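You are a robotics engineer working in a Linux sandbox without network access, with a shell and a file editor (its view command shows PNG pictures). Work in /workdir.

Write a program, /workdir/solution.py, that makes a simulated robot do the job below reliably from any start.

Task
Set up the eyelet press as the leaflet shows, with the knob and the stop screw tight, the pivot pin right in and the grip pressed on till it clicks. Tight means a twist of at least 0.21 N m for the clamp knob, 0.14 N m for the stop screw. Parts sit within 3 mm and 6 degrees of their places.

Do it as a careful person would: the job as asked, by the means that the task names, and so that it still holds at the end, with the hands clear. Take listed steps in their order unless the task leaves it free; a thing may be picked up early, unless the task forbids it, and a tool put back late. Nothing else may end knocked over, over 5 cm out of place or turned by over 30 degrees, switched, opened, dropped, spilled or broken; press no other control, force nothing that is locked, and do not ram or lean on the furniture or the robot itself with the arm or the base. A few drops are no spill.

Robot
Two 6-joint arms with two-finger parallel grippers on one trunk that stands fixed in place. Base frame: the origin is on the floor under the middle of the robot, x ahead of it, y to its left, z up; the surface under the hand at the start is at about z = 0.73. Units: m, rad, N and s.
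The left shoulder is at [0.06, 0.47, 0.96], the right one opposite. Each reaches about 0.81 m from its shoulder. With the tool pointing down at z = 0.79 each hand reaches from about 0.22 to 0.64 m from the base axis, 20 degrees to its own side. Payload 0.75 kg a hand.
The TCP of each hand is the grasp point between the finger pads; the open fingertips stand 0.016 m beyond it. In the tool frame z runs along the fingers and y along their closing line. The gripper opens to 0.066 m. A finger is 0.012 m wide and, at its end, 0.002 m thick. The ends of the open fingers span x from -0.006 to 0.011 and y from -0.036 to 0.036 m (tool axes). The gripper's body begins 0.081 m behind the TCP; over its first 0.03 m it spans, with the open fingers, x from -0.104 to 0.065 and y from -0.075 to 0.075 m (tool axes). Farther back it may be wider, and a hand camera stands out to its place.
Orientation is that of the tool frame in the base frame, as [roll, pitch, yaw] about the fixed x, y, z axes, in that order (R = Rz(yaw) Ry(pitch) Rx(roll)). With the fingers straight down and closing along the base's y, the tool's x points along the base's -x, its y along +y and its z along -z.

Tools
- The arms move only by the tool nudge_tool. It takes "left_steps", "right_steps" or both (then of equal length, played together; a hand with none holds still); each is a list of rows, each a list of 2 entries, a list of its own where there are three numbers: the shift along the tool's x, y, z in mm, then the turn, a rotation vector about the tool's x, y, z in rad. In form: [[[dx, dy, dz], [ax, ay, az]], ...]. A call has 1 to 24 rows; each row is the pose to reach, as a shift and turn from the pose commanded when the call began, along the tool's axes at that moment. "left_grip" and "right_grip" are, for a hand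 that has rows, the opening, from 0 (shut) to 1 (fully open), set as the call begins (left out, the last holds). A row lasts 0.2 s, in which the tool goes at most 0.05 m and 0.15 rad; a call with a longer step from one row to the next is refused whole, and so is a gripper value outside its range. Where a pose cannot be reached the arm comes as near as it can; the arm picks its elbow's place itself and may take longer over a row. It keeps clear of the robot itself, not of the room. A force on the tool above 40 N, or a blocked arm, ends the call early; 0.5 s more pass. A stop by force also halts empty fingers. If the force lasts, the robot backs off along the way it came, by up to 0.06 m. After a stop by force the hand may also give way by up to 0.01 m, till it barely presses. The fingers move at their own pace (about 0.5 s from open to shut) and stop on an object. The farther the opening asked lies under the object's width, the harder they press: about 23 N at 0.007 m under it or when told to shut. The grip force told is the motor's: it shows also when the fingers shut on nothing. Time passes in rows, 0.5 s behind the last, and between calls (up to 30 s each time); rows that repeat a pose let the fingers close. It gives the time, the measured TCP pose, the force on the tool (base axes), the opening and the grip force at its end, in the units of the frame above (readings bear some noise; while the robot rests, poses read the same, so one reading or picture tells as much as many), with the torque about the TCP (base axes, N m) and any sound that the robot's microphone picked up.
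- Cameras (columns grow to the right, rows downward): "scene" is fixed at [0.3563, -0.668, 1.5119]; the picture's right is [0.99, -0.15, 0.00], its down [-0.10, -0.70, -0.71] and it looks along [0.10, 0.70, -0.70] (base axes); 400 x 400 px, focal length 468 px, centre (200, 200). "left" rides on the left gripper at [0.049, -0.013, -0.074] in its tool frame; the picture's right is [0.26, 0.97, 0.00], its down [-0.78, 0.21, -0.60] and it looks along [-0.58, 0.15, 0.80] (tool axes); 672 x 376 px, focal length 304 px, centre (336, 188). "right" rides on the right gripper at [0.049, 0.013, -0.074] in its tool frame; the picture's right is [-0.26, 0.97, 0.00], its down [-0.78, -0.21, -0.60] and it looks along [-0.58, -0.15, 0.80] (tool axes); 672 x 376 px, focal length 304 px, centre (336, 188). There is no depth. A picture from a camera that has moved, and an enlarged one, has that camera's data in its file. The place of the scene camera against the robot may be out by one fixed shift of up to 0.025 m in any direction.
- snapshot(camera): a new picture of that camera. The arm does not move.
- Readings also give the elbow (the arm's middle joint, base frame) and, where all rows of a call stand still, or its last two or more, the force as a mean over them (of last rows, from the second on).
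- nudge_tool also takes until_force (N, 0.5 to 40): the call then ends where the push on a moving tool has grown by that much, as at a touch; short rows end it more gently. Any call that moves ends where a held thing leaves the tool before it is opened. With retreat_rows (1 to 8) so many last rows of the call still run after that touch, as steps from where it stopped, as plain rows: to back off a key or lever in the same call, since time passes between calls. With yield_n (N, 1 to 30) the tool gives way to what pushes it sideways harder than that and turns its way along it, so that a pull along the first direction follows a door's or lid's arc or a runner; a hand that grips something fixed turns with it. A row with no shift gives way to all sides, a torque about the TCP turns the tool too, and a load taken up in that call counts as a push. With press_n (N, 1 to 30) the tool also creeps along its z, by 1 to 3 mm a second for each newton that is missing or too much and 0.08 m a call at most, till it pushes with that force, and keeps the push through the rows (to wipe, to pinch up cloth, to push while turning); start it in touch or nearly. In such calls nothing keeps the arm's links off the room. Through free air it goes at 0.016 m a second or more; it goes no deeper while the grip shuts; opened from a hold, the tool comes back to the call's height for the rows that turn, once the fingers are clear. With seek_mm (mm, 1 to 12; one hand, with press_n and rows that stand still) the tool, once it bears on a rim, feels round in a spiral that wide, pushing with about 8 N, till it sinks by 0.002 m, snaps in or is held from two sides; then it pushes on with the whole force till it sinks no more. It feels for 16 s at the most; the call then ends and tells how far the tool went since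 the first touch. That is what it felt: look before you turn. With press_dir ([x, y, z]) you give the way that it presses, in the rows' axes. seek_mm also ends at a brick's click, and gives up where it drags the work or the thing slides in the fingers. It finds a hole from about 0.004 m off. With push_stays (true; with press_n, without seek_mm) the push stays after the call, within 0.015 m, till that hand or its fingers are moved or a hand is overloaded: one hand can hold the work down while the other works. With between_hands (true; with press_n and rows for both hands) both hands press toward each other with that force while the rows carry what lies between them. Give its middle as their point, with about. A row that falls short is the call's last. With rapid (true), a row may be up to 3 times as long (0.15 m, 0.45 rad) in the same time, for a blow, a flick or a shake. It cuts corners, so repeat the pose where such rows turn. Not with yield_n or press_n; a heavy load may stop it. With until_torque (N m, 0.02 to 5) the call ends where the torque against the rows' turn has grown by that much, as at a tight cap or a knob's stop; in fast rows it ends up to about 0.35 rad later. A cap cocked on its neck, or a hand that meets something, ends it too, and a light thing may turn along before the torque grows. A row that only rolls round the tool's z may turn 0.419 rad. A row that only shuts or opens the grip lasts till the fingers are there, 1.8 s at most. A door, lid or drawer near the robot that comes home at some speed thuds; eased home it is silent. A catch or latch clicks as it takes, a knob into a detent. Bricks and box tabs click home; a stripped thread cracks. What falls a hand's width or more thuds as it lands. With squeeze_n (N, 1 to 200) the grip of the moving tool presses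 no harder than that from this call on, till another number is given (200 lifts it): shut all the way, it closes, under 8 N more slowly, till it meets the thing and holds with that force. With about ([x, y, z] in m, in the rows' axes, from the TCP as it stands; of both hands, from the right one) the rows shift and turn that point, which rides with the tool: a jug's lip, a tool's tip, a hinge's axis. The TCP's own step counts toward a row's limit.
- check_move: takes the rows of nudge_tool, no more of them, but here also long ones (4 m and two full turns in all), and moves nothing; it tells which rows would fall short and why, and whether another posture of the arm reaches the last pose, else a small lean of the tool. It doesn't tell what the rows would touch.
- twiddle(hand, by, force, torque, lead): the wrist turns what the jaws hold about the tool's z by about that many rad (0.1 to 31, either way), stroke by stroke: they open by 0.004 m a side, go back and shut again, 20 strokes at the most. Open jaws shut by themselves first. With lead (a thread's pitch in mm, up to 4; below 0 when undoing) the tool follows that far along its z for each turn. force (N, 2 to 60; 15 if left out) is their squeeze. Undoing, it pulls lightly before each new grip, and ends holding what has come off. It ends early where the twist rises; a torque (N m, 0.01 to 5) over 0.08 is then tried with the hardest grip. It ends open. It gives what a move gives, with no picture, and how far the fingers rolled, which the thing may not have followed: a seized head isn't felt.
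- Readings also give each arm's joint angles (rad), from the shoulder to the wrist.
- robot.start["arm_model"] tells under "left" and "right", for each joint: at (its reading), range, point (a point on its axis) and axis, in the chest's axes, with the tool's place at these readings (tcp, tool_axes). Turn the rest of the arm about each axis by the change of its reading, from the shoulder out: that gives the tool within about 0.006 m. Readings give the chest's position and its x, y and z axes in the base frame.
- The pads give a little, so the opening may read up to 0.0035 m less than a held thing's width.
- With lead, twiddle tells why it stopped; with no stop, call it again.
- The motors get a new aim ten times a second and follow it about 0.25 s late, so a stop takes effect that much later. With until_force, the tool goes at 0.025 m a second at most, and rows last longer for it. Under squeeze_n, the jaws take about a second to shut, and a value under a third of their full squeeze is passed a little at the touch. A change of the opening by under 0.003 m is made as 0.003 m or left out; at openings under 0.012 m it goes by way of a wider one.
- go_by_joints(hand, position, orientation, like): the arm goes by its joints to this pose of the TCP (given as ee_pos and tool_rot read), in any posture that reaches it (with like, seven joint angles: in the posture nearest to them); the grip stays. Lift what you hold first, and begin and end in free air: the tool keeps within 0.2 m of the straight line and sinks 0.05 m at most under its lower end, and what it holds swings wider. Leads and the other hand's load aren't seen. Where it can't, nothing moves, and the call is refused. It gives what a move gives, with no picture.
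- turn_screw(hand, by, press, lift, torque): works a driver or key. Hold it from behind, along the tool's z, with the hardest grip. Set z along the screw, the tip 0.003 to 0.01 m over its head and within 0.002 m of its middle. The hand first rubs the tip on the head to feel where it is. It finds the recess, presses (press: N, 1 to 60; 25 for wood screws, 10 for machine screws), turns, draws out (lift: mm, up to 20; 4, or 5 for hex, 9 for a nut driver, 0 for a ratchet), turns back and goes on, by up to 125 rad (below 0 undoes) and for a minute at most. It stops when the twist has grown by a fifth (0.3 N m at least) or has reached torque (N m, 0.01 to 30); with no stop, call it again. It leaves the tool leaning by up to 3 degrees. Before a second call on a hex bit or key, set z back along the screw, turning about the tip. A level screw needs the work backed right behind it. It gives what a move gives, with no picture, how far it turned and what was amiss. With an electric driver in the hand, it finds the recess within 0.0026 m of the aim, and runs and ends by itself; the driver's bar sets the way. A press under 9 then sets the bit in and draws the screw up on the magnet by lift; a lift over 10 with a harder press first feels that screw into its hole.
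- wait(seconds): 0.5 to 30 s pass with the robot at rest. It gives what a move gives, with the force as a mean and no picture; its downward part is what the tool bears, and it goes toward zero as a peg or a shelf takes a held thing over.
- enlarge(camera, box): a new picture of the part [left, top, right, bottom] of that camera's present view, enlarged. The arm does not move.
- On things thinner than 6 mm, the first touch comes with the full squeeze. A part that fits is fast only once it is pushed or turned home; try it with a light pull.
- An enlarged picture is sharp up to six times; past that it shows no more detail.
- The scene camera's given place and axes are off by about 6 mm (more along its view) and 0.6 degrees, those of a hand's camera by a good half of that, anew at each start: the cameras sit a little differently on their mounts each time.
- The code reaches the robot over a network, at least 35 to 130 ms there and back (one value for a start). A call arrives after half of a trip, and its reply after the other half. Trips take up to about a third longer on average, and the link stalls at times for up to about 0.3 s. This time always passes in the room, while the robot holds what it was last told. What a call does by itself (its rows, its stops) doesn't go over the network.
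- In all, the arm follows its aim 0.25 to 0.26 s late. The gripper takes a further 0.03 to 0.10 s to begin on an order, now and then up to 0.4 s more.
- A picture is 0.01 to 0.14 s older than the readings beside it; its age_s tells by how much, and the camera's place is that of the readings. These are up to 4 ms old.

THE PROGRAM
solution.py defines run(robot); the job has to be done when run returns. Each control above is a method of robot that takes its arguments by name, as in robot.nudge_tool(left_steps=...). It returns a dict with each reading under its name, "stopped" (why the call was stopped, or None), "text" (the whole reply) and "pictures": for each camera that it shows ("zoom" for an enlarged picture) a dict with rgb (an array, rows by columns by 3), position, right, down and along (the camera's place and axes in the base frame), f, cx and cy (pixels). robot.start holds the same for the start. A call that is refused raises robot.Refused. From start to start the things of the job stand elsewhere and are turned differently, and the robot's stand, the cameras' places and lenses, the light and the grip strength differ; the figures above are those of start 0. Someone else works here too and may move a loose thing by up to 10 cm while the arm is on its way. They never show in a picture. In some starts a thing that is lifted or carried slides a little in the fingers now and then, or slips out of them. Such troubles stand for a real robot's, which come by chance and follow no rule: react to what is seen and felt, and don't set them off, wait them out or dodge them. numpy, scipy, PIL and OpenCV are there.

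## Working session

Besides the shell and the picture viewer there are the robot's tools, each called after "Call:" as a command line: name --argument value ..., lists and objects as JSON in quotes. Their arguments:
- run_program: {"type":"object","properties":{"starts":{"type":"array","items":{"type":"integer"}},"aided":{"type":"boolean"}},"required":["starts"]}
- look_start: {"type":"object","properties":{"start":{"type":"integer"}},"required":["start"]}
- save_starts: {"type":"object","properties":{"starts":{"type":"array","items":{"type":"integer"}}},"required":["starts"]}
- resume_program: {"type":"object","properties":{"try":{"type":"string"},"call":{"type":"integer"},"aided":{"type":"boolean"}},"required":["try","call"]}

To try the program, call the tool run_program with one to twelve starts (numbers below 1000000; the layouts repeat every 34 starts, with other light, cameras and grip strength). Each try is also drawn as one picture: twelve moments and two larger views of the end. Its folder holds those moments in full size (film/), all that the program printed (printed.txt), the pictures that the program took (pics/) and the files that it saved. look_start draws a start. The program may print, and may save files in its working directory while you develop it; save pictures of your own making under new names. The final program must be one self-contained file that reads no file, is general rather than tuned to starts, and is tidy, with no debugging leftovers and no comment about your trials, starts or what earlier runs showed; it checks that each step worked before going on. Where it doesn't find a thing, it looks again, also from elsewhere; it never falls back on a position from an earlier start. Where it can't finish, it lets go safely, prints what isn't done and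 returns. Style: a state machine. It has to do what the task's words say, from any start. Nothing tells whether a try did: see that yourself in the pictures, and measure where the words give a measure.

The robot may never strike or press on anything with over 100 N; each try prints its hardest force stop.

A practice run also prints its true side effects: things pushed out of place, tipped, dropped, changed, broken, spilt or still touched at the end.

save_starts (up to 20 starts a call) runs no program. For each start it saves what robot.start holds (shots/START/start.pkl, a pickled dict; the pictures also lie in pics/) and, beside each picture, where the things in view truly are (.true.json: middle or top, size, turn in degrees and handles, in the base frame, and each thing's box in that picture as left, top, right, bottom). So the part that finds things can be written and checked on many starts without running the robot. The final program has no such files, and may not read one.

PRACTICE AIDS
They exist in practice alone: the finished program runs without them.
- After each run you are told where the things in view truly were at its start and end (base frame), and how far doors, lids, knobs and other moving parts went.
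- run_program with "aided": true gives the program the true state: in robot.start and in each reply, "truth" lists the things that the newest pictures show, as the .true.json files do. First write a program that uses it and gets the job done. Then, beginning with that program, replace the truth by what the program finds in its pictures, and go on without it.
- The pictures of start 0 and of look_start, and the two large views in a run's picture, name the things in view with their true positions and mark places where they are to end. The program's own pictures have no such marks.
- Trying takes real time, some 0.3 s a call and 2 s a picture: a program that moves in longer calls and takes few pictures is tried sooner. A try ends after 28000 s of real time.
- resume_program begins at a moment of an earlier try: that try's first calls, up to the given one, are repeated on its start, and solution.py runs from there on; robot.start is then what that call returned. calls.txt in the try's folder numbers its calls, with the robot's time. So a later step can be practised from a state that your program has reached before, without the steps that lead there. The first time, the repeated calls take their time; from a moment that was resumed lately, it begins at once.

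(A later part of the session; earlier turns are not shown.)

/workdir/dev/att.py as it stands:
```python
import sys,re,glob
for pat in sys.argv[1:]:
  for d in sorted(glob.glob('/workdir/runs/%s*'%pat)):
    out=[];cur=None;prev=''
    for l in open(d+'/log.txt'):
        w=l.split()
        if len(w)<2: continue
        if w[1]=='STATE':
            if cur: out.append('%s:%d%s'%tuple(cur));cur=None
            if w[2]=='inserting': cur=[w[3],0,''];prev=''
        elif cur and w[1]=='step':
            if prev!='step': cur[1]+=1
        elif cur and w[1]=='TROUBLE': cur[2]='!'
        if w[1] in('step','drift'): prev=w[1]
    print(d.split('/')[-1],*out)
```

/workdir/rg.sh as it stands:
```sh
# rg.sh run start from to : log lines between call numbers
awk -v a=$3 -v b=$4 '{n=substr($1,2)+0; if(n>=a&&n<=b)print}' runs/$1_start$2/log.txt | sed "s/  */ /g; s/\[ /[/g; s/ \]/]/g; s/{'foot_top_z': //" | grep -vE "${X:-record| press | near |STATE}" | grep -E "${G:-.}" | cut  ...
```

View /workdir/pics/m1.png

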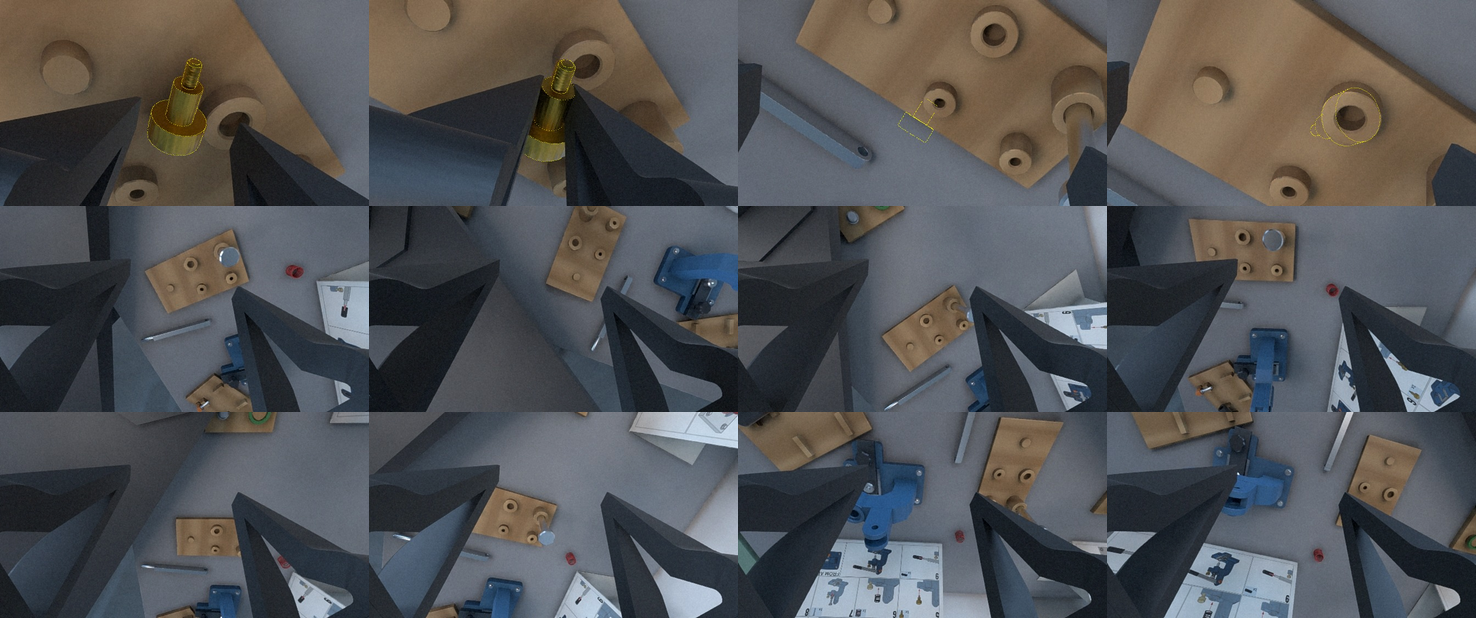

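View /workdir/runs/047_start39/film.png

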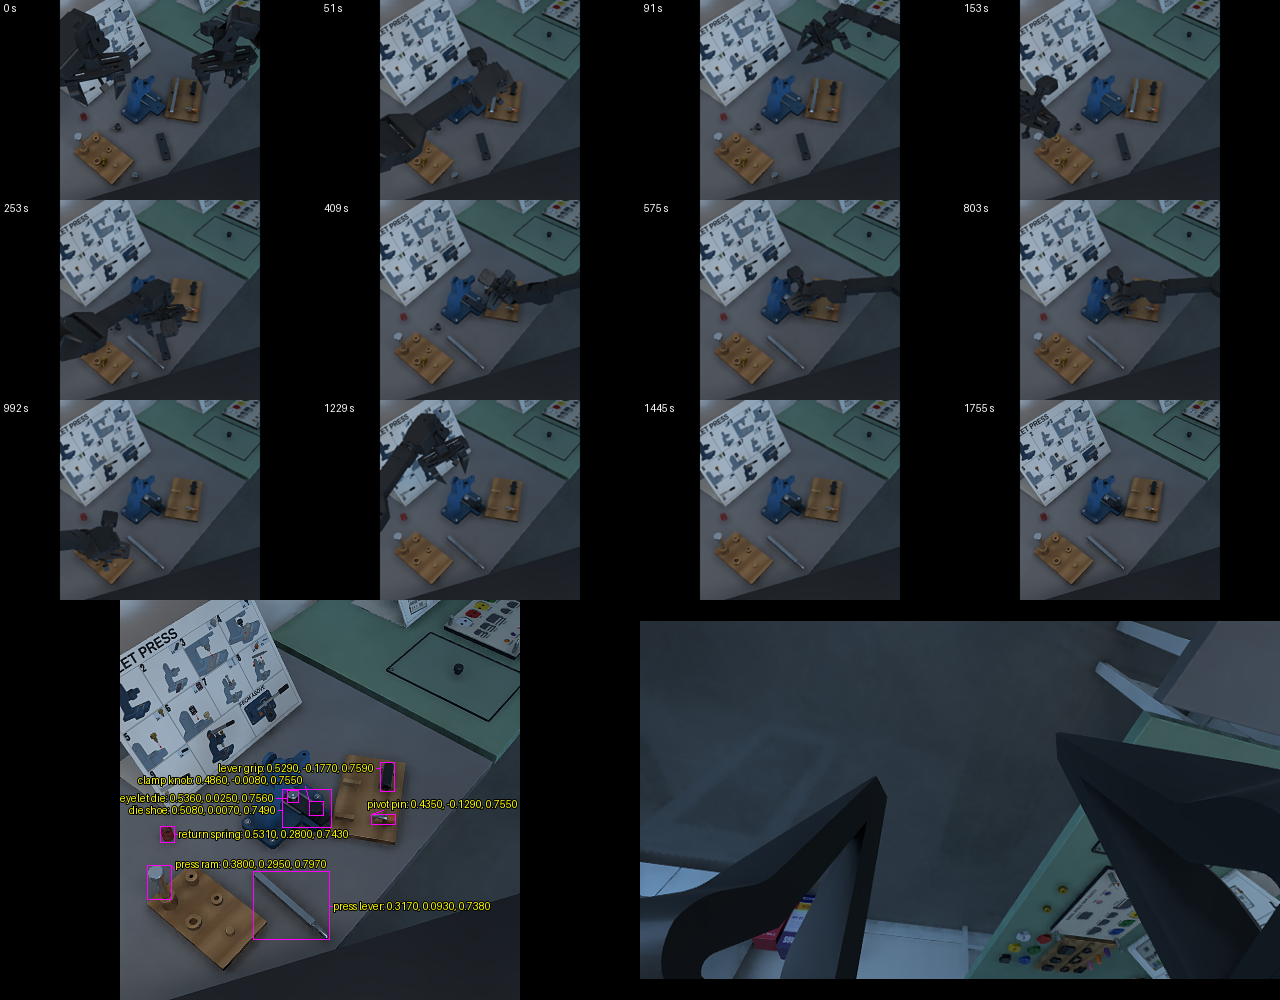

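```bash
cd /workdir && for d in runs/03[1-9]_* runs/04[0-7]_*; do [ -f $d/log.txt ] && awk -v d=${d#runs/} '/ gripped /{g=$0} /STATE/{st=$3" "$4} /STOPPED.*left the tool|TROUBLE.*slipped out/{print d, g, "|", $1, st, $5,$6,$7}' $d/log.txt; done | sed 's/  */ /g' | cut -c1-130; sed -n '/    def travel/,/    def withdraw/p' src/i_sight.py;  sed -n '/^def route/,$p' src/e_plan.py; sed -n '/^def paced/,/^def /p' src/e_plan.py
```

```text
031_start13 [134] gripped die 20.5 28.1 | [155] inserting die in row 9
031_start13 [134] gripped die 20.5 28.1 | [157] inserting die has slipped out
031_start2 [164] gripped die 20.4 31.5 | [186] inserting die in row 7
031_start2 [238] gripped die 20.4 31.5 | [341] inserting die has slipped out
033_start17 [116] gripped die 20.4 33.6 | [119] inserting die in row 10
033_start8 [101] gripped shoe 29.7 27.7 | [105] inserting shoe in row 23
033_start8 [127] gripped shoe 29.7 28.5 | [130] inserting shoe in row 8
035_start8 [124] gripped die 20.5 28.8 | [127] inserting die in row 6
037_start8 [361] gripped screw 20.5 28 | [364] inserting screw in row 10
038_start0 [139] gripped die 20.5 22.3 | [140] fetching die in row 10
038_start0 [139] gripped die 20.5 22.3 | [141] fetching die has slipped out
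038_start4 [99] gripped die 20.2 32 | [102] unloading shoe in row 1
039_start12 [344] gripped screw 20.3 30.3 | [347] inserting screw in row 10
039_start14 [154] gripped die 20.3 32.5 | [157] inserting die in row 9
039_start5 [426] gripped die 20.7 23 | [429] inserting die in row 4
039_start5 [494] gripped screw 9.6 23.1 | [495] fetching screw in row 6
039_start5 [494] gripped screw 9.6 23.1 | [496] fetching screw has slipped out
039_start5 [510] gripped screw 9.9 23.1 | [511] fetching screw in row 11
039_start5 [510] gripped screw 9.9 23.1 | [512] fetching screw has slipped out
039_start7 [93] gripped shoe 29.5 33.4 | [94] fetching shoe in row 6
039_start7 [93] gripped shoe 29.5 33.4 | [95] fetching shoe has slipped out
039_start7 [396] gripped screw 20.5 33 | [397] fetching screw in row 10
039_start7 [396] gripped screw 20.5 33 | [398] fetching screw has slipped out
039_start7 [600] gripped ram 24.8 32.8 | [601] fetching ram in row 6
039_start7 [600] gripped ram 24.8 32.8 | [602] fetching ram has slipped out
043_start13 [133] gripped die 20.5 27.5 | [136] inserting die in row 18
043_start13 [185] gripped die 20.5 27.7 | [186] fetching die in row 10
043_start13 [185] gripped die 20.5 27.7 | [187] fetching die has slipped out
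043_start5 [856] gripped pin 16.5 22.4 | [857] fetching lever in row 10
043_start5 [856] gripped pin 16.5 22.4 | [858] fetching lever has slipped out
043_start7 [562] gripped ram 24.8 33.2 | [599] recovering ram in row 5
043_start7 [562] gripped ram 24.8 33.2 | [606] unloading ram has slipped out
043_start8 [99] gripped shoe 29.7 28.3 | [100] fetching shoe in row 7
043_start8 [99] gripped shoe 29.7 28.3 | [101] fetching shoe has slipped out
047_start13 [100] gripped shoe 29.4 28.1 | [101] fetching shoe in row 10
047_start13 [100] gripped shoe 29.4 28.1 | [102] fetching shoe has slipped out
047_start39 [350] gripped screw 9.4 32.8 | [353] fetching screw in row 5
047_start45 [88] gripped shoe 29.3 30.9 | [91] inserting shoe in row 5
    def travel(self, hand, q, margin=0.025):
        """Takes an arm to a posture through free space."""
        self.withdraw(hand)
        path = None if q is None else self.space(hand).route(self.arms[hand].angles(), q, margin)
        if path is None:
            raise Trouble("the " + hand + " arm finds no free way")
        self.arms[hand].follow(path)

    def waiting(self, hand):
        """A posture out of the other arm's way; a hand that carries something stays low over the bench."""
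        for z, x in itertools.product((0.08, 0.12, 0.18) * (hand in self.held), (-0.08, -0.02, -0.14)):
            spot = apply(self.calibration.press, (x, -0.27 * SIDE[hand], z))
            q = inverse(hand, pose(tool_axes(heading(spot - SHOULDER[hand]), 0.15), spot))
            if comfortable(q) and self.space(hand).room(q) > 0.025:
                return q
        return PARKED

    def park(self, hand):
        if hand != self.steadying and norm(self.arms[hand].angles() - self.waiting(hand)) > 0.2:
            self.travel(hand, self.waiting(hand))

    def look(self, hand, point=None, radius=0.05):
        """A picture from a hand's camera, enlarged round a point if one is given."""
        arm = self.arms[hand]
        if point is None:
            picture = self.robot.snapshot(camera=hand)["pictures"][hand]
        else:
            lens = self.robot.start["pictures"][hand]
            size, c = np.array(lens["rgb"].shape[1::-1]), apply(inv(arm.camera()), point)
            depth = max(c[2], 0.02)
            span = np.rint(size * np.clip(2 * radius * lens["f"] / depth / size[1], 1 / 6, 1))
            corner = np.clip(np.rint(np.array([lens["cx"], lens["cy"]]) + lens["f"] * c[:2] / depth - span / 2), 0, size - span)
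            picture = self.robot.enlarge(camera=hand, box=np.r_[corner, corner + span].astype(int).tolist())["pictures"]["zoom"]
        arm.read_camera(picture)
        return View(picture, arm.camera(), [(jaws_shape(arm.width), inv(self.calibration.mount[hand]))])

    def screens(self, hand, without=()):
        """Everything that may stand between a hand's camera and what it looks at."""
        other = self.arms[OTHER[hand]]
        held = [(SHAPES[name], self.arms[h].tool() @ T) for h, (name, T) in self.held.items() if name not in without]
        solid = self.obstacles(tuple(without) + ZONES)
        return solid + held + [(jaws_shape(other.width), other.tool()), (SHAPES["palm"], other.tool())]

    def vantage(self, hand, point, distance, side=EZ, firmness=3.0, without=(), room=0.035):
        """A posture from which the hand's camera sees a point, as nearly as may be from that side."""
        mount, here, options = self.calibration.mount[hand], self.arms[hand].angles(), []
        gaze = unit((0.5 * SIDE[hand], -0.3, 1) if hand in self.held else (0, -0.22, 1))
        for _ in range(1500):
            R = tool_axes(heading(point - SHOULDER[hand]) + self.rng.uniform(-1.7, 1.7), self.rng.uniform(-0.6, 1.6))
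            R = R @ rot(EZ * self.rng.normal() * 0.8)
            sight, stretch = R @ mount[:3, :3] @ gaze, self.rng.uniform(-0.1, 0.9) ** 3
            q = inverse(hand, pose(R, point - R @ mount[:3, 3] - sight * distance * (1 + stretch)))
            if comfortable(q, 0.05):
                options.append((firmness * norm(sight + unit(side)) + 2 * stretch + 0.25 * norm(q - here), q))
        space, screens = self.space(hand), self.screens(hand, without) + [STAND]
        around = point + np.vstack([np.eye(3), -np.eye(3)[:2]]) * 0.006
        for _, q in sorted(options, key=lambda option: option[0]):
            eye = (forward(hand, q) @ mount)[:3, 3]
            if space.room(q) > room and not any(s.hides(apply(inv(T), around), apply(inv(T), eye), 0).any() for s, T in screens):
                return q
        return None

    def visit(self, hand, *args, **options):
        """Takes a hand to a vantage, with empty fingers open so that they hide little; tells whether there was one."""
        self.withdraw(hand)
        if hand not in self.held:
            self.arms[hand].opening = OPEN
        q = self.vantage(hand, *args, **options)
        if q is not None:
            self.travel(hand, q)
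        return q is not None

    def measure_mount(self, hand, views):
        """Finds where the camera sits on the hand from how it sees the fingers."""
        jaws = jaws_shape(self.arms[hand].width)
        views = [view.moved(CAMERA[hand], ()) for view in views]
        starts = [pose(None, np.array(d) * MM) for d in itertools.product(range(-10, 11, 2), range(-10, 11, 2), range(-14, 15, 2))]
        starts = best_of([(views[-1].match(jaws, T, blur=4), T) for T in starts], 8)
        fit = max((fit_edges(jaws, T, views[-2:], spread(0.008, 0.005), (), (7, 4, 2), UPRIGHT, 200) for T in starts),
                  key=lambda f: f.support)
        fit = fit_edges(jaws, fit.T, views, spread(0.008, 0.006), (), (2, 1.5, 1), UPRIGHT)
        if fit.support > 0.45:
            self.calibration.mount[hand] = inv(fit.T) @ CAMERA[hand]
            self.calibration.mount_seen[hand] = (self.calibration.mount[hand], spread(0.0003, 0.004))
        note("mount", hand, fit.support, fit.T[:3, 3] / MM)

    def search_press(self, hand, view):
        """Tries the press on each large blue patch of a picture."""
        press, fits = SHAPES["press"], [Fit(UPRIGHT)]
        _, red, yellow = tints(cv2.blur(view.rgb, (3, 3)), self.neutral[hand])
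        for centre, _ in blobs((red < -0.2) & (yellow < -0.08), 250)[:3]:
            spot, guesses = view.on_level(centre, BENCH_Z + 0.045), []
            if norm(spot - MIDDLE) < 0.45:
                for yaw in np.arange(-64, 73, 8) * DEG:
                    R = rot(EZ * yaw)
                    guesses.append(slid(view, press, pose(R, spot - R @ (-0.005, 0.025, 0.045)), 30))
                fits += [fit_edges(press, T, [view], spread(0.02, 0.08), (), (8, 6, 4, 3, 2, 1.5, 1), most=400)
                         for T in best_of(guesses, 5)]
        return max(fits, key=lambda f: f.support * min(1, f.count / 200))

    def sight_press(self, hand, views, rough=False):
        """Fits the press in pictures taken from one posture and so corrects the calibration and the pictures' pose."""
        arm, press, T = self.arms[hand], SHAPES["press"], self.calibration.press
        others = self.screens(hand, ["press"])
        fit = fit_edges(press, T, views[:1], spread(0.003, 0.012), others, (5, 3, 2), most=400)
        if rough or fit.support < 0.55:
            eye, axis = views[0].T[:3, 3], views[0].T[:3, 2]
            guesses = [slid(views[0], press, shifted(turned(T, axis * roll * DEG, eye), axis * depth), 55 if rough else 25, others, 2.5)
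                       for roll in ((-7.5, -5, -2.5, 0, 2.5, 5, 7.5) if rough else (0,)) for depth in (-0.01, 0, 0.01)]
            fit = max([fit] + [fit_edges(press, G, views[:1], spread(0.02, 0.08), others, (8, 6, 4, 3, 2), most=400)
                               for G in best_of(guesses, 4 if rough else 2)], key=lambda f: f.support)
        fit = fit_edges(press, fit.T, views, spread(0.005, 0.03), others, (2.5, 1.5, 1))
        good = fit.support > 0.5 and fit.count > 100
        note("press", hand, fit.support, fit.count, (apply(fit.T, (0, 0, 0.08)) - apply(T, (0, 0, 0.08))) / MM)
        show("press", views[0], [(press, fit.T)], others, not good)
        if good:
            self.calibration.add(hand, arm.q, views[0].T, fit)
            for view in views:
                view.T = arm.camera()
        return good

    def find_press(self, hand):
        """Looks down on the bench from high up until the press is made out."""
        views = []
        for x, y in ((0, 0), (0, -0.15), (0, 0.15), (-0.1, 0), (0.08, 0)):
            spot = MIDDLE + (x, y, 0) if self.calibration.press is None else self.calibration.press[:3, 3] + (x / 2, y / 2, 0)
            if self.visit(hand, spot, 0.44, (-0.35, -0.15 * SIDE[hand], 1), without=["press"]):
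                views.append(self.look(hand))
                self.neutral[hand] = bench_colour(views[-1])
                self.measure_mount(hand, views[-2:])
                view = views[-1].moved(self.arms[hand].camera(), [(jaws_shape(OPEN), inv(self.calibration.mount[hand]))])
                fit = self.search_press(hand, view)
                note("search", hand, fit.support, fit.count)
                show("search", view, [(SHAPES["press"], fit.T)])
                if fit.support > 0.52 and fit.count > 150:
                    self.calibration.add(hand, self.arms[hand].q, view.T, fit)
                    return
        raise Trouble("the press was not found")

    def calibrate(self, hand):
        """Views the press from several sides, from afar at first; gives the pictures."""
        seen, views = 0, []
        for distance, side in ((0.4, (-0.8, 0.5, 1)), (0.36, (0, 0.6, 1)), (0.33, (-0.7, -0.3, 1)), (0.28, (-0.1, 0, 1)),
                               (0.26, (-0.2, 1.2, 1)), (0.24, (-1.2, 0.8, 1)), (0.24, (-1.1, -0.3, 1))):
            spot = apply(self.calibration.press, (-0.01, 0.01, 0.07))
            if self.visit(hand, spot, distance, np.multiply(side, (1, -SIDE[hand], 1)), without=["press"], room=0.045):
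                views.append(self.look(hand))
                seen += self.sight_press(hand, views[-1:], rough=seen < 3)
        if seen < 4:
            raise Trouble("the " + hand + " camera does not make out the press")
        self.measure_mount(hand, views[-5:])
        self.calibration.solve()
        return views

    def roam(self, centre, spread_by):
        """Yields hands and their pictures, each aimed at the part of the bench that has been seen least so far."""
        cells = np.array([(x, y, BENCH_Z + 0.018) for x in np.arange(0.16, 0.76, 0.02) for y in np.arange(-0.56, 0.62, 0.02)])
        local = apply(inv(self.calibration.press), cells)
        cells = cells[on_workplace(local) & (SHAPES["press"].distance(local) > 0)]
        want = np.exp(-0.5 * (np.linalg.norm((cells - centre)[:, :2], axis=1) / spread_by) ** 2)
        near = np.exp(-0.5 * (cdist(cells, cells) / 0.07) ** 2).astype(np.float32)
        while True:
            k = (near @ want).argmax()
            hand = nearer_hand(cells[k] + self.rng.uniform(-0.04, 0.04))
            self.park(OTHER[hand])
            away = unit((cells[k] - self.calibration.press[:3, 3]) * (1, 1, 0))
            want *= 1 - 0.3 * near[k]
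            if self.visit(hand, cells[k], 0.34, EZ + 0.2 * away + self.rng.normal(size=3) * 0.15, without=SHAPES):
                view = self.look(hand)
                close = np.linalg.norm(cells - view.T[:3, 3], axis=1) < 0.47
                want[close & view.open_to(cells, self.screens(hand, self.things) + [STAND], 0.004)] *= 0.15
                yield hand, view

    def record(self, name, fit):
        """Keeps a sight of a resting thing, joined with the last one and set down on what it lies on."""
        fit = Fit(fit.T, loosened(fit.info, 0.0003, 0.004), fit.support, fit.count)
        if name in self.things and name in self.certainty:
            fit = fused(fit, Fit(self.things[name], loosened(self.certainty[name], 0.001, 0.008)))
        T, centre = fit.T, middle(name, fit.T)
        for axis in T[:3, :3].T[::-1][:3 if name in ("shoe", "lever") + BOARDS else 1]:
            square = EZ * np.sign(axis[2]) if abs(axis[2]) > 0.7 else unit(axis * (1, 1, 0))
            turn = swing(axis, square)
            if norm(turn) < (8 * DEG if abs(axis[2]) > 0.7 and name != "lever" else 2 * DEG):
                T = turned(T, turn, centre)
                if abs(axis[2]) > 0.7:
                    break
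        fall = floor_under(centre, self.obstacles([name])) - lowest(name, T)
        cover = np.linalg.inv(fit.info)
        if abs(fall) > 0.002 + min(2 * math.sqrt(cover[2, 2]), 0.004) and name not in BOARDS:
            fall = max(BENCH_Z - lowest(name, T), 0)
        T = shifted(T, cover[:3, 2] / (cover[2, 2] + 0.0002 ** 2) * fall)
        note("record", name, merit(fit), middle(name, T) / MM, T[:3, 2], fall / MM)
        self.things[name], self.certainty[name] = T, fit.info

    def credit(self, hand, name, fit, view):
        """The merit of a fit, less where things do not usually lie.

        It has none if it is of the wrong colour, is inside another thing, or would do as well farther along some straight edges.
        """
        centre, low, others = middle(name, fit.T), lowest(name, fit.T), self.obstacles((name,) + ZONES)
        share = colour_share(name, fit.T, view, self.neutral[hand])
        clash = name not in BOARDS and any(shape.distance(apply(inv(T), [centre]))[0] < 0 for shape, T in others
                                           if shape not in map(SHAPES.get, BOARDS))
        aloft = min(abs(low - BENCH_Z), abs(low - floor_under(centre, others))) > 0.0045 and name not in BOARDS + tuple(STOWED)
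        beyond = any(SHAPES[zone].distance(apply(inv(self.things[zone]), [centre]))[0] < 0 for zone in ("backdrop", "leaflet"))
        note("try", name, merit(fit), fit.count, share, clash, aloft, beyond, centre / MM, (low - BENCH_Z) / MM)
        if name in ("ram", "lever"):
            along = [shifted(fit.T, fit.T[:3, 2] * SHAPES[name].radius * d) for d in (-0.4, 0.4)]
            rivals = [fit_edges(SHAPES[name], T, [view], spread(0.0003, 0.003), others, (1.3,)) for T in along]
            clash |= max(rival.support for rival in rivals) > 0.9 * fit.support
        if clash or share < (0.2 if name == "pin" else 0.4) or not -0.016 < low - BENCH_Z < 0.045:
            return 0.0
        return merit(fit) - 0.08 * aloft - 0.08 * beyond - 0.03 * (name == "die")

    def leads(self, hand, view, name):
        """Pixels of a picture where something that is not yet known might be that thing."""
        press, found = self.calibration.press, []
        if TINTS[name] is not STEEL:
            known = self.screens(hand, () if name in BOARDS else BOARDS + ("press",))
            mask = tinted(name, cv2.blur(view.rgb, (3, 3)), self.neutral[hand]) & ~view.fingers() & ~view.cover(known, 2)
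            mask &= darker(view) if name in ("knob", "grip", "shoe") else True
            area = (SHAPES[name].radius * view.f / (view.T[2, 3] - BENCH_Z)) ** 2
            found = [uv for uv, size in blobs(mask, 0.12 * area, 5) if size < 6 * area]
        if TINTS[name] is STEEL or name in ("shoe", "knob"):
            found += list(oddities(view, self.screens(hand), press)[:5])
        spots = [view.on_level(uv, BENCH_Z + 0.015) for uv in found]
        return [spot for spot in spots if on_workplace(apply(inv(press), spot)) and norm(spot - view.T[:3, 3]) < 0.55][:7]

    def scan(self, hand, view, names):
        """Searches a picture for things, enlarging the small ones; gives (name, fit) pairs, the likeliest first."""
        others, enlarged, found = self.screens(hand), [], []
        for name in names:
            radius = SHAPES[name].radius
            for spot in self.leads(hand, view, name):
                if sum(norm(spot - place) < 0.015 for tried, place in self.dead_ends if tried == name) > 1:
                    continue
                close = view if radius > 0.03 else next((v for place, v in enlarged if norm(place - spot) < 0.01), None)
                if close is None:
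                    close = self.look(hand, spot, 0.045)
                    enlarged.append((spot, close))
                fit = recognise(name, close, close.project(spot)[0], min(radius, 0.09), others)
                show(name + "_try", close, [(SHAPES[name], fit.T)], others)
                credit = self.credit(hand, name, fit, close)
                if credit > 0.4:
                    found.append((credit, (name, fit)))
                if credit > 0.6:
                    break
                self.dead_ends.append((name, spot))
        return best_of(found, 12)

    def confirm(self, name, fit):
        """Goes to where a thing seemed to be and recognises it afresh."""
        shape, spot = SHAPES[name], middle(name, fit.T)
        hand = nearer_hand(spot)
        self.park(OTHER[hand])
        for _ in range(2):
            side = EZ + (0.3 if name in BOARDS else 0.7) * unit((SHOULDER[hand] - spot) * (1, 1, 0))
            if not self.visit(hand, spot, 0.2 + 1.4 * shape.radius, side, without=BOARDS + ("shoe",)):
                return False
            view, others = self.look(hand, spot, shape.radius * 1.3 + 0.02), self.screens(hand)
            rivals = [n for n in next((kin for kin in (BOARDS, ("die", "knob")) if name in kin), [name]) if n not in self.things]
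            fits = {n: recognise(n, view, view.project(spot)[0], 0.012 + shape.radius * 0.6, others, [fit.T] * (n == name))
                    for n in rivals}
            credit, name = max((self.credit(hand, n, fits[n], view), n) for n in rivals)
            fit, spot = fits[name], middle(name, fits[name].T)
            show(name + "_conf", view, [(SHAPES[name], fit.T)], others)
            if credit < 0.43:
                return False
            outline, before = apply(fit.T, SHAPES[name].P[::20]), self.screens(hand, BOARDS) * (name not in BOARDS)
            if credit > 0.54 and view.open_to(outline).mean() > 0.75 and view.open_to(outline, before).mean() > 0.6:
                self.record(name, fit)
                for part, (board, T) in STOWED.items():
                    if board == name:
                        self.things.setdefault(part, self.things[name] @ T)
                return True
        return False

    def survey(self, names, centre, spread_by, views=14):
        """Looks about the bench, first round a centre, until the things are found; gives those that were not."""
        self.dead_ends = []
        pictures = itertools.islice(self.roam(centre, spread_by), views)
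        while missing := [name for name in names if name not in self.things]:
            hand, view = next(pictures, (None, None))
            if view is None:
                break
            show("survey", view)
            for name, fit in self.scan(hand, view, missing):
                if name not in self.things:
                    self.confirm(name, fit)
        return missing

    def in_sight(self, hand, name):
        """Whether a hand's camera has a thing in view; the lever has to show both its ends, or its length tells nothing."""
        T = self.things[name]
        ends = middle(name, T) + np.outer((-1, 1), T[:3, 2]) * SHAPES[name].radius * (name == "lever")
        return all(abs(x) < 0.95 * z and abs(y) < 0.52 * z for x, y, z in apply(inv(self.arms[hand].camera()), ends))

    def sharpen(self, hand, name):
        """Looks closely at a resting thing; tells whether it is still about where it was."""
        shape, T, others = SHAPES[name], self.things[name], self.screens(hand, [name])
        view = self.look(hand, middle(name, T), shape.radius + 0.018)
        rough = view.crop(middle(name, T), shape.radius + 0.02, 2200)
        starts = [spun(T, a * DEG) for a in SPINS.get(name, (0,))]
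        fits = []
        for start in starts + [slid(rough, shape, S, 18, others)[1] for S in starts]:
            start = fit_edges(shape, start, [rough], looseness(name, start, 0.003, 0.002, 0.03), others, (4, 3, 2), most=300).T
            fits.append(fit_edges(shape, start, [view], looseness(name, start, 0.003, 0.002, 0.03), others, (3, 2, 1.3)))
        fit = max(fits, key=lambda f: merit(f) - 5 * norm(middle(name, f.T) - middle(name, T)))
        if merit(fit) < 0.62 and not (name in STOWED and merit(fit) > 0.45):
            again = recognise(name, view, view.project(middle(name, T))[0], 0.02, others)
            if merit(again) > merit(fit) + 0.07 and self.credit(hand, name, again, view) > 0.5:
                fit = again
        show("sharp_" + name, view, [(shape, fit.T)], others)
        if merit(fit) > 0.42:
            self.record(name, fit)
        return merit(fit) > 0.42

    def inspect(self, hand, view=None):
        """Measures how a part sits in the fingers, but for the lever's slide and roll; tells whether it was made out there."""
        arm, (name, held) = self.arms[hand], self.held[hand]
        shape = SHAPES[name]
        view = view or self.look(hand, middle(name, arm.tool() @ held), shape.radius + 0.014)
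        tool, others = arm.tool(), self.screens(hand, [name])

        def refit(T, widths):
            prior = spread((0.003, 0.0006, 0.003), (0.03, 0.2, 0.03), tool[:3, :3])
            slide, spin = np.r_[T[:3, 2], 0, 0, 0], np.r_[0, 0, 0, T[:3, 2]]
            if name == "lever":
                prior = prior + np.outer(slide, slide) / 0.0002 ** 2 + np.outer(spin, spin) / 0.001 ** 2
            if name in SPINS:
                prior = np.linalg.inv(np.linalg.inv(prior) + np.outer(spin, spin) * 0.6 ** 2)
            return fit_edges(shape, T, [view], pinned(prior, T, apply(tool, PINCH)), others, widths, most=400)

        T = tool @ held
        fit = max((refit(T, widths) for widths in ((12, 7, 4, 2.5, 2), (4, 2.5, 2))), key=merit)
        if merit(fit) < 0.6:
            rough = view.crop(apply(tool, PINCH), 2 * shape.radius + 0.01, 2500)
            starts = [turned(T, tool[:3, 1] * a * DEG, apply(tool, PINCH)) for a in range(-90, 91, 5)]
            starts = best_of([slid(rough, shape, S, 20, others) for S in starts], 5)
            again = max((refit(S, (7, 4, 2.5, 2)) for S in starts), key=merit)
            fit = again if merit(again) > merit(fit) + 0.03 else fit
        now = inv(tool) @ fit.T
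        note("inspect", name, merit(fit), fit.count, (middle(name, now) - middle(name, held)) / MM, swing(held[:3, 2], now[:3, 2]) / DEG, arm.width / MM)
        show("held_" + name, view, [(shape, fit.T)], others)
        seen = merit(fit) > 0.35 + min(0.6 * norm(swing(held[:3, 2], now[:3, 2])), 0.15)
        if seen:
            self.held[hand], self.certainty[name] = (name, now), fit.info
        return seen
```

```bash
cd /workdir && for s in 16 40 45; do grep -E "STOPPED" runs/047_start$s/log.txt | cut -c1-150; done; n=$(grep -m1 "TROUBLE the right arm was stopped" runs/047_start16/log.txt | sed 's/\[\([0-9]*\)\].*/\1/');  X="near| try|drift|STOPPED" W=120 bash rg.sh 047 16 $((n-12)) $((n)) | head -20; n=$(grep -m1 "TROUBLE the right arm was stopped" runs/047_start40/log.txt | sed 's/\[\([0-9]*\)\].*/\1/');  X="near| try|drift|STOPPED" W=120 bash rg.sh 047 40 $((n-8)) $((n)) | head -20; python dev/att.py 047
```

```text
[867] STOPPED nudge_tool stopped in row 2 (right hand): the force on the tool passed its limit at 54 N (the readings are from after the stop); the com
[209] STOPPED nudge_tool stopped in row 22 (right hand): the force on the tool passed its limit at 40 N (the readings are from after the stop); the co
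[885] STOPPED nudge_tool stopped in row 3 (right hand): the force on the tool passed its limit at 40 N (the readings are from after the stop); the com
[91] STOPPED nudge_tool stopped in row 5 (left hand): the held thing left the tool; the commanded pose is now the measured one
[207] STOPPED nudge_tool stopped in row 4 (left hand): the force on the tool passed its limit at 40 N (the readings are from after the stop); the comm
[224] STOPPED nudge_tool stopped in row 3 (left hand): the force on the tool passed its limit at 40 N (the readings are from after the stop); the comm
[467] STOPPED nudge_tool stopped in row 22 (left hand): the force on the tool passed its limit at 40 N (the readings are from after the stop); the com
[470] STOPPED nudge_tool stopped in row 24 (left hand): the force on the tool passed its limit at 40 N (the readings are from after the stop); the com
[860] press right 0.782 558 [0.27 1.47 0.38]
[860] seated lever 0.895 414 [-0.02 -0.07 0.03] [0.85 0.08 -0.86] 0.984
[860] seated grip 0.775 513 [-0.33 0.18 -0.23] [-0.73 -0.05 -0.9] 0.911
[860] TRUE grip [-2.01 -127.57 162.3] yaw 7 tilt 91 
[860] STATE choosing grip
[860] STATE choosing grip
[860] STATE checking shoe
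[863] press right 0.832 717 [0.55 0.58 0.22]
[863] seated shoe 0.803 439 [0.08 0.03 -0.21] [0.19 0.06 -0.] 0.684
[863] TRUE shoe [-31.99 -0.13 18.33] yaw -84 tilt 0 
[863] STATE choosing shoe
[863] STATE checking die
[866] press right 0.773 543 [-0.57 0.28 -0.5]
[866] seated shoe 0.734 307 [-1.31 -0.62 0.02] [0.31 0.11 -0.] 0.686
[866] seated die 0.78 339 [0.45 0.3 0.48] [-0.49 -0.02 0.] 0.871
[866] TRUE die [0.96 0.56 25.4] yaw -61 tilt 0 
[866] STATE choosing die
[866] STATE checking knob
[868] TRUE knob [-59.44 -0.57 24.4] yaw -167.0 tilt 0 
[868] TROUBLE the right arm was stopped: stopped in row 2 (right hand): the force on the tool passed its limit at 54 N (
[204] press right 0.707 254 [0.14 -0.21 0.33]
[205] inspect die 0.743 109 [0.08 0.13 0.17] [0.14 0.21 0.17] 20.4
[207] inspect die 0.546 69 [4.48 -0.04 -2.44] [1.54 14.34 1.84] 20.4
[210] TROUBLE the right arm was stopped: stopped in row 22 (right hand): the force on the tool passed its limit at 40 N 
[210] STATE recovering die
047_start13 shoe:1 die:1 knob:1 screw:1 spring:1 ram:1 lever:0!
047_start16 shoe:1 die:1 knob:1 screw:1 spring:1 ram:1 lever:1 pin:10! lever:5 pin:1 grip:1
047_start36 shoe:1 die:1 knob:1 screw:7
047_start39 shoe:1 die:1 knob:1
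047_start40 shoe:1 die:0! die:1 knob:2 screw:3 spring:1 ram:1 lever:1 pin:1 grip:1
047_start45 shoe:0! shoe:10! shoe:1 die:3 knob:1 screw:1 spring:1 ram:1 lever:1 pin:1 grip:1
047_start7 shoe:1 die:2 knob:1 screw:1 spring:1
047_start8 shoe:1 die:1 knob:1 screw:2 spring:1 ram:1 lever:1 pin:10! lever:1 pin:1 grip:1
```

```bash
cd /workdir && G="PLAN|step|inspect|drift|TROUBLE|MOVED|gripped" X="zzz" W=100 bash rg.sh 047 45 120 226 | head -48
```

```text
[120] step 31.9 0 33.5 [-0. 0.37 -0.19]
[121] step 23.5 0 25.6 [-0. 0.34 -0.08]
[122] step 15 0 16.7 [-0. 0.05 -0.12]
[123] step 6.48 0 9.54 [-0. 0.15 0.97]
[124] step 6.48 4 2.55 [-0. 0.54 1.56]
[125] step -2 0 2.61 [-0. -0.09 0.27]
[126] step -2 4 2.6 [-0. -0.23 0.06]
[128] inspect shoe 0.851 226 [-0.03 0.02 -0.02] [-0.1 -0.15 0.03] 29.5
[128] drift [-0.12 -0.41 -0.44] off [-0. 1.05 0.03]
[132] drift [0.48 -0.27 -0.65] off [0. 0.85 0.26]
[134] step 48.9 0 54.1 [-0. -1.25 0.45]
[135] step 48.9 4 53.3 [-0. -0.95 -0.05]
[137] inspect shoe 0.851 226 [0.09 0.05 -0.08] [-0.12 -0.31 0.04] 29.5
[137] drift [-0.11 -0.24 -0.42] off [-0. -0.22 0.03]
[139] drift [0.18 -0.17 -0.5] off [-0. -0.3 0.13]
[140] step 48.9 0 53.5 [-0. -1.4 0.34]
[141] step 48.9 4 53.2 [-0. -1.35 0.19]
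[143] inspect shoe 0.854 227 [0.1 0.02 -0.06] [-0.24 -0.41 0.07] 29.5
[143] drift [-0.1 -0.37 -0.42] off [-0. 1.25 0.01]
[145] drift [0.14 -0.31 -0.48] off [0. 1.18 0.07]
[149] step 48.9 0 49.8 [-0. 0.63 0.29]
[150] step 40.4 0 40.4 [-0. 0.37 -0.15]
[151] step 31.9 0 33.2 [-0. 0.35 0.24]
[152] step 23.5 0 23.8 [-0. 0.25 -0.07]
[153] step 15 0 15 [-0. 0.17 -0.02]
[154] step 6.48 0 6.86 [-0. 0.48 1.1]
[155] step -2 0 4.26 [-0. -0.25 0.2]
[156] step -2 4 4.2 [-0. -0.34 -0.04]
[158] inspect shoe 0.852 226 [-0.01 0.04 0.12] [-0.03 -0.49 0.01] 29.5
[158] drift [-0.12 -0.15 -0.42] off [-0. 0.88 0.06]
[160] drift [0.14 -0.08 -0.48] off [0. 0.81 0.13]
[162] step 48.9 0 48.6 [-0. -0.4 0.5]
[163] step 40.4 0 41 [-0. -0.03 0.45]
[164] step 31.9 0 33.1 [-0. 0.04 0.05]
[165] step 23.5 0 23.6 [-0. 0.04 -0.21]
[166] step 15 0 16.9 [-0. 0.27 0.03]
[167] step 6.48 0 7.52 [-0. 0.1 1.12]
[168] step -2 0 4.88 [-0. -0.25 0.22]
[169] step -2 4 4.84 [-0. -0.36 0.07]
[171] inspect shoe 0.841 226 [0.16 0.01 -0.03] [-0.05 -0.71 0.01] 29.5
[171] drift [-0.2 -0.13 -0.43] off [-0. -0.15 0.27]
[173] drift [-0.16 -0.09 -0.33] off [-0. -0.19 0.17]
[175] step 48.9 0 48.6 [-0. 0.2 0.15]
[176] step 40.4 0 40.7 [-0. 0.14 0.15]
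[177] step 31.9 0 32.8 [-0. 0.01 -0.07]
[178] step 23.5 0 24.3 [-0. 0.31 0.]
[179] step 15 0 14.9 [-0. 0.49 -0.33]
[180] step 6.48 0 6.57 [-0. -0.13 1.01]
```

```bash
cd /workdir && G="PLAN|TROUBLE|MOVED|gripped|record" X="zzz" W=100 bash rg.sh 047 45 80 112 | head -20;  G="PLAN|TROUBLE|MOVED|gripped" X="zzz" W=100 bash rg.sh 047 45 226 270 | head; G="stroke|STOPPED" X="zzz" W=80 bash rg.sh 047 45 458 474; sed -n '/^class Space/,/    def escape/p' src/e_plan.py | head -75
```

```text
[80] record spring 0.658 [249.55 218.29 743.03] [0. -0. 1.] -2.06
[80] PLAN shoe l c2.3+1.4 t30 | l c3.7+1.4 t30
[83] record shoe 0.781 [543.62 185.38 734.54] [0. 0. 1.] 1.39
[85] record shoe 0.798 [543.85 184.96 734.53] [0. 0. 1.] 1.08
[88] MOVED shoe by [1.98 -0.29 0.] tilt 0 0 since 87
[88] gripped shoe 29.3 30.9
[90] PLAN shoe l c2.6+0.0 t30
[92] TROUBLE the left arm was stopped: stopped in row 5 (left hand): the held thing left the tool; t
[97] record shoe 0.825 [576.3 197.22 734.74] [-0. -0. 1.] 0.833
[97] PLAN shoe 
[97] TROUBLE there is no way to handle the shoe 
[97] PLAN shoe 
[97] TROUBLE there is no way to handle the shoe 
[97] PLAN shoe 
[97] TROUBLE there is no way to handle the shoe 
[97] PLAN shoe 
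[97] TROUBLE there is no way to handle the shoe 
[97] PLAN shoe l c7.4+2.3 t20 | l c5.6+2.3 t20
[100] record shoe 0.845 [576.26 197.3 734.79] [0. -0. 1.] -0.226
[102] record shoe 0.835 [576.51 197.37 734.74] [0. -0. 1.] 0.134
[241] TROUBLE the shoe does not go in 
[254] PLAN shoe l c3.3+1.3 t20 | l c1.5+1.3 t20
[263] gripped shoe 29.5 31.5
[265] PLAN shoe l c1.7+0.0 t20
[460] stroke 0.558 28 28 26.4 0.267 0.23 [8.2, -12.6, -5.8]
[464] stroke 0.267 28 28 26.4 0.483 0.42 [9.3, -15.5, -11.7]
[467] STOPPED nudge_tool stopped in row 22 (left hand): the force on the tool pa
[468] stroke 0 17 28 23.5 0.481 0.6 [9.0, -14.1, -1.1]
[470] STOPPED nudge_tool stopped in row 24 (left hand): the force on the tool pa
[471] stroke 0 20 28 24.5 0.202 0.22 [1.7, -2.7, -4.9]
class Space:
    """The free space of one arm: obstacles are (shape, pose) pairs, which it may brush so deep, and rival is the other arm's balls."""

    def __init__(self, hand, obstacles, width, held=None, rival=None, brush=0.0):
        self.hand, self.width, self.held, self.rival, self.brush = hand, width, held, rival, brush
        self.obstacles = [(shape, inv(T), apply(T, shape.middle)) for shape, T in obstacles]

    def room(self, q, width=None):
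        """The smallest gap between the arm and anything else."""
        P, r = body_balls(self.hand, q, self.width if width is None else width, self.held)
        least = min((P[:, 2] - r).min() - BENCH_Z, (off_stand(P) - r).min(), 0.06)
        for shape, back, middle in self.obstacles:
            near = np.linalg.norm(P - middle, axis=1) - r < shape.radius + max(least, 0)
            if near.any():
                least = min(least, (shape.distance(apply(back, P[near])) - r[near]).min())
        if self.rival is not None:
            least = min(least, (cdist(P, self.rival[0]) - r[:, None] - self.rival[1]).min() - 0.008)
        return least

    def crowding(self, q, width, least=0.001):
        """A cost that grows as the arm nears other things; infinite where it would touch one."""
        P, r = body_balls(self.hand, q, width)
        gaps = [P[:, 2] - r - BENCH_Z, off_stand(P) - r - 0.005]
        if min(g.min() for g in gaps) < least:
            return math.inf
        for shape, back, middle in self.obstacles:
            near = np.linalg.norm(P - middle, axis=1) - r < shape.radius + 0.012
            if near.any():
                gaps.append(np.ones(len(P)))
                gaps[-1][near] = shape.distance(apply(back, P[near])) - r[near] + self.brush
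        if self.rival is not None:
            gaps.append((cdist(P, self.rival[0]) - self.rival[1]).min(1) - r - 0.008)
        gaps = np.array(gaps)
        gaps = np.r_[gaps[:, r < 0.005].min(1), gaps[:, r >= 0.005].min(1) / 2]
        return np.exp(-gaps / 0.0025).sum() * 4 if gaps.min() > least else math.inf

    def passable(self, a, b, margin):
        n = int(np.abs((b - a) * [0.6, 0.6, 0.5, 0.2, 0.25, 0.12]).sum() / 0.015) + 2
        order = sorted(range(1, n), key=lambda i: -(i & -i))
        return all(self.room(a + (b - a) * i / n) > margin for i in order)

    def raised(self, q, height):
        """A posture above q, drawn toward the shoulder as far as the arm's length demands."""
        T = forward(self.hand, q)
        inward = unit((SHOULDER[self.hand] - T[:3, 3]) * [1, 1, 0])
        for draw in (0, 0.04, 0.08, 0.15):
            above = inverse(self.hand, shifted(T, EZ * height + inward * draw))
            if comfortable(above) and np.abs(above - q).max() < 1.5:
                return above
        return q - [0, 2 * height, 0, 0, 0, 0]

    def escape(self, q, margin):
```

```bash
cd /workdir && sed -n '861,872p' runs/047_start16/calls.txt | tr '\n' ';'; ls runs/047_start16/pics | tail -42 | grep png | tr '\n' ' '; sed -n '/    def escape/,$p' src/e_plan.py
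```

```text
861 2189.2 s nudge_tool;862 2189.3 s snapshot;863 2189.3 s enlarge;864 2194.1 s nudge_tool;865 2194.2 s snapshot;866 2194.2 s enlarge;867 2195.8 s nudge_tool;868 2196.6 s go_by_joints;869 2202.3 s nudge_tool;870 2204.7 s nudge_tool;871 2204.8 s snapshot;872 2204.9 s enlarge;910_left.png 927_right.png 928_zoom.png 930_right.png 931_zoom.png 933_right.png 934_zoom.png 939_right.png 940_zoom.png 942_right.png 943_zoom.png 945_right.png 946_zoom.png 948_right.png 949_zoom.png 951_right.png 952_zoom.png 954_right.png 955_zoom.png 957_right.png 958_zoom.png     def escape(self, q, margin):
        """Postures that lead from q by short steps to where there is more room."""
        path = [q]
        while len(path) < 8 and (room := self.room(path[-1])) < 1.3 * margin:
            T, options = forward(self.hand, path[-1]), []
            for d in itertools.product((-1, 0, 1), (-1, 0, 1), (1, 0)):
                step, beyond = (inverse(self.hand, shifted(T, unit(d) * length)) for length in (0.01, 0.03))
                if comfortable(step) and comfortable(beyond) and np.abs(step - path[-1]).max() < 0.3:
                    gain = self.room(step) - room
                    options.append((min(gain, 10 * gain) + (self.room(beyond) - room) / 2, step))
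            gain, step = max(options, key=lambda option: option[0], default=(0, q))
            if gain < 0.001:
                break
            path.append(step)
        return path

    def skim(self, a, b, margin):
        """A posture, if there is one, up to which a part can be carried low, where a fall does little harm."""
        A, B = forward(self.hand, a), forward(self.hand, b)
        for share in (0.9, 0.75, 0.6, 0.45, 0.3) * bool(self.held is not None and B[2, 3] > A[2, 3] + 0.04):
            q = inverse(self.hand, shifted(A, gap(A, B)[0] * (share, share, 0)))
            if comfortable(q) and self.room(q) > margin and self.passable(a, q, 0.8 * margin):
                if self.passable(q, self.raised(q, 0.16), margin):
                    return [q]
        return []

    def route(self, a, b, margin):
        """Postures that lead from a to b through free space, the closer together the less room there is; or None."""
        out, back = self.escape(a, margin), self.escape(b, margin)
        out += self.skim(out[-1], back[-1], margin)
        between = self.connect(out[-1], back[-1], margin)
        if between is None:
            return None
        path = [a]
        for q in out[1:] + between + back[-2::-1]:
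            while (left := norm((q - path[-1]) * LEVERS)) > 1e-6:
                path.append(path[-1] + (q - path[-1]) * min(1, np.clip(1.2 * self.room(path[-1]), 0.007, 0.034) / left))
        return path[1:-1] + [b]

    def connect(self, a, b, margin):
        """Corners of a way from a to b that keeps the margin, as far as its ends allow; or None."""
        least = min(self.room(a), self.room(b))
        margin = min(margin, 0.8 * least - 0.0005, least - 0.0005)
        if self.passable(a, b, margin):
            return [b]
        for height in (0.04, 0.09, 0.16, 0.24):
            path = [a, self.raised(a, height), self.raised(b, height), b]
            if all(self.passable(p, q, margin) for p, q in zip(path, path[1:])):
                return path[1:]
        return self.explore(a, b, margin) or self.explore(a, b, min(margin, margin / 2))

    def explore(self, a, b, margin):
        """Grows a random tree from each end until the two meet."""
        rng = np.random.default_rng(1)
        low = np.maximum(np.minimum(a, b) - [0.6, 0.9, 0.6, 0.8, 0.5, 0.8], EASY_LOW)
        high = np.minimum(np.maximum(a, b) + [0.3, 0.1, 0.6, 0.8, 0.5, 0.8], EASY_HIGH)
        trees = [[[a]], [[b]]]
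        for k in range(1500):
            own, other = trees[k % 2], trees[1 - k % 2]
            aim = rng.uniform(low, high)
            branch = min(own, key=lambda p: norm(p[-1] - aim))
            tip = branch[-1] + (aim - branch[-1]) * min(1, rng.uniform(0.1, 0.6) / norm(aim - branch[-1]))
            if self.room(tip) > margin and self.passable(branch[-1], tip, margin):
                own.append(branch + [tip])
                mate = min(other, key=lambda p: norm(p[-1] - tip))
                if self.passable(tip, mate[-1], margin):
                    path = own[-1] + mate[::-1]
                    return (path[::-1] if k % 2 else path)[1:]
        return None
```

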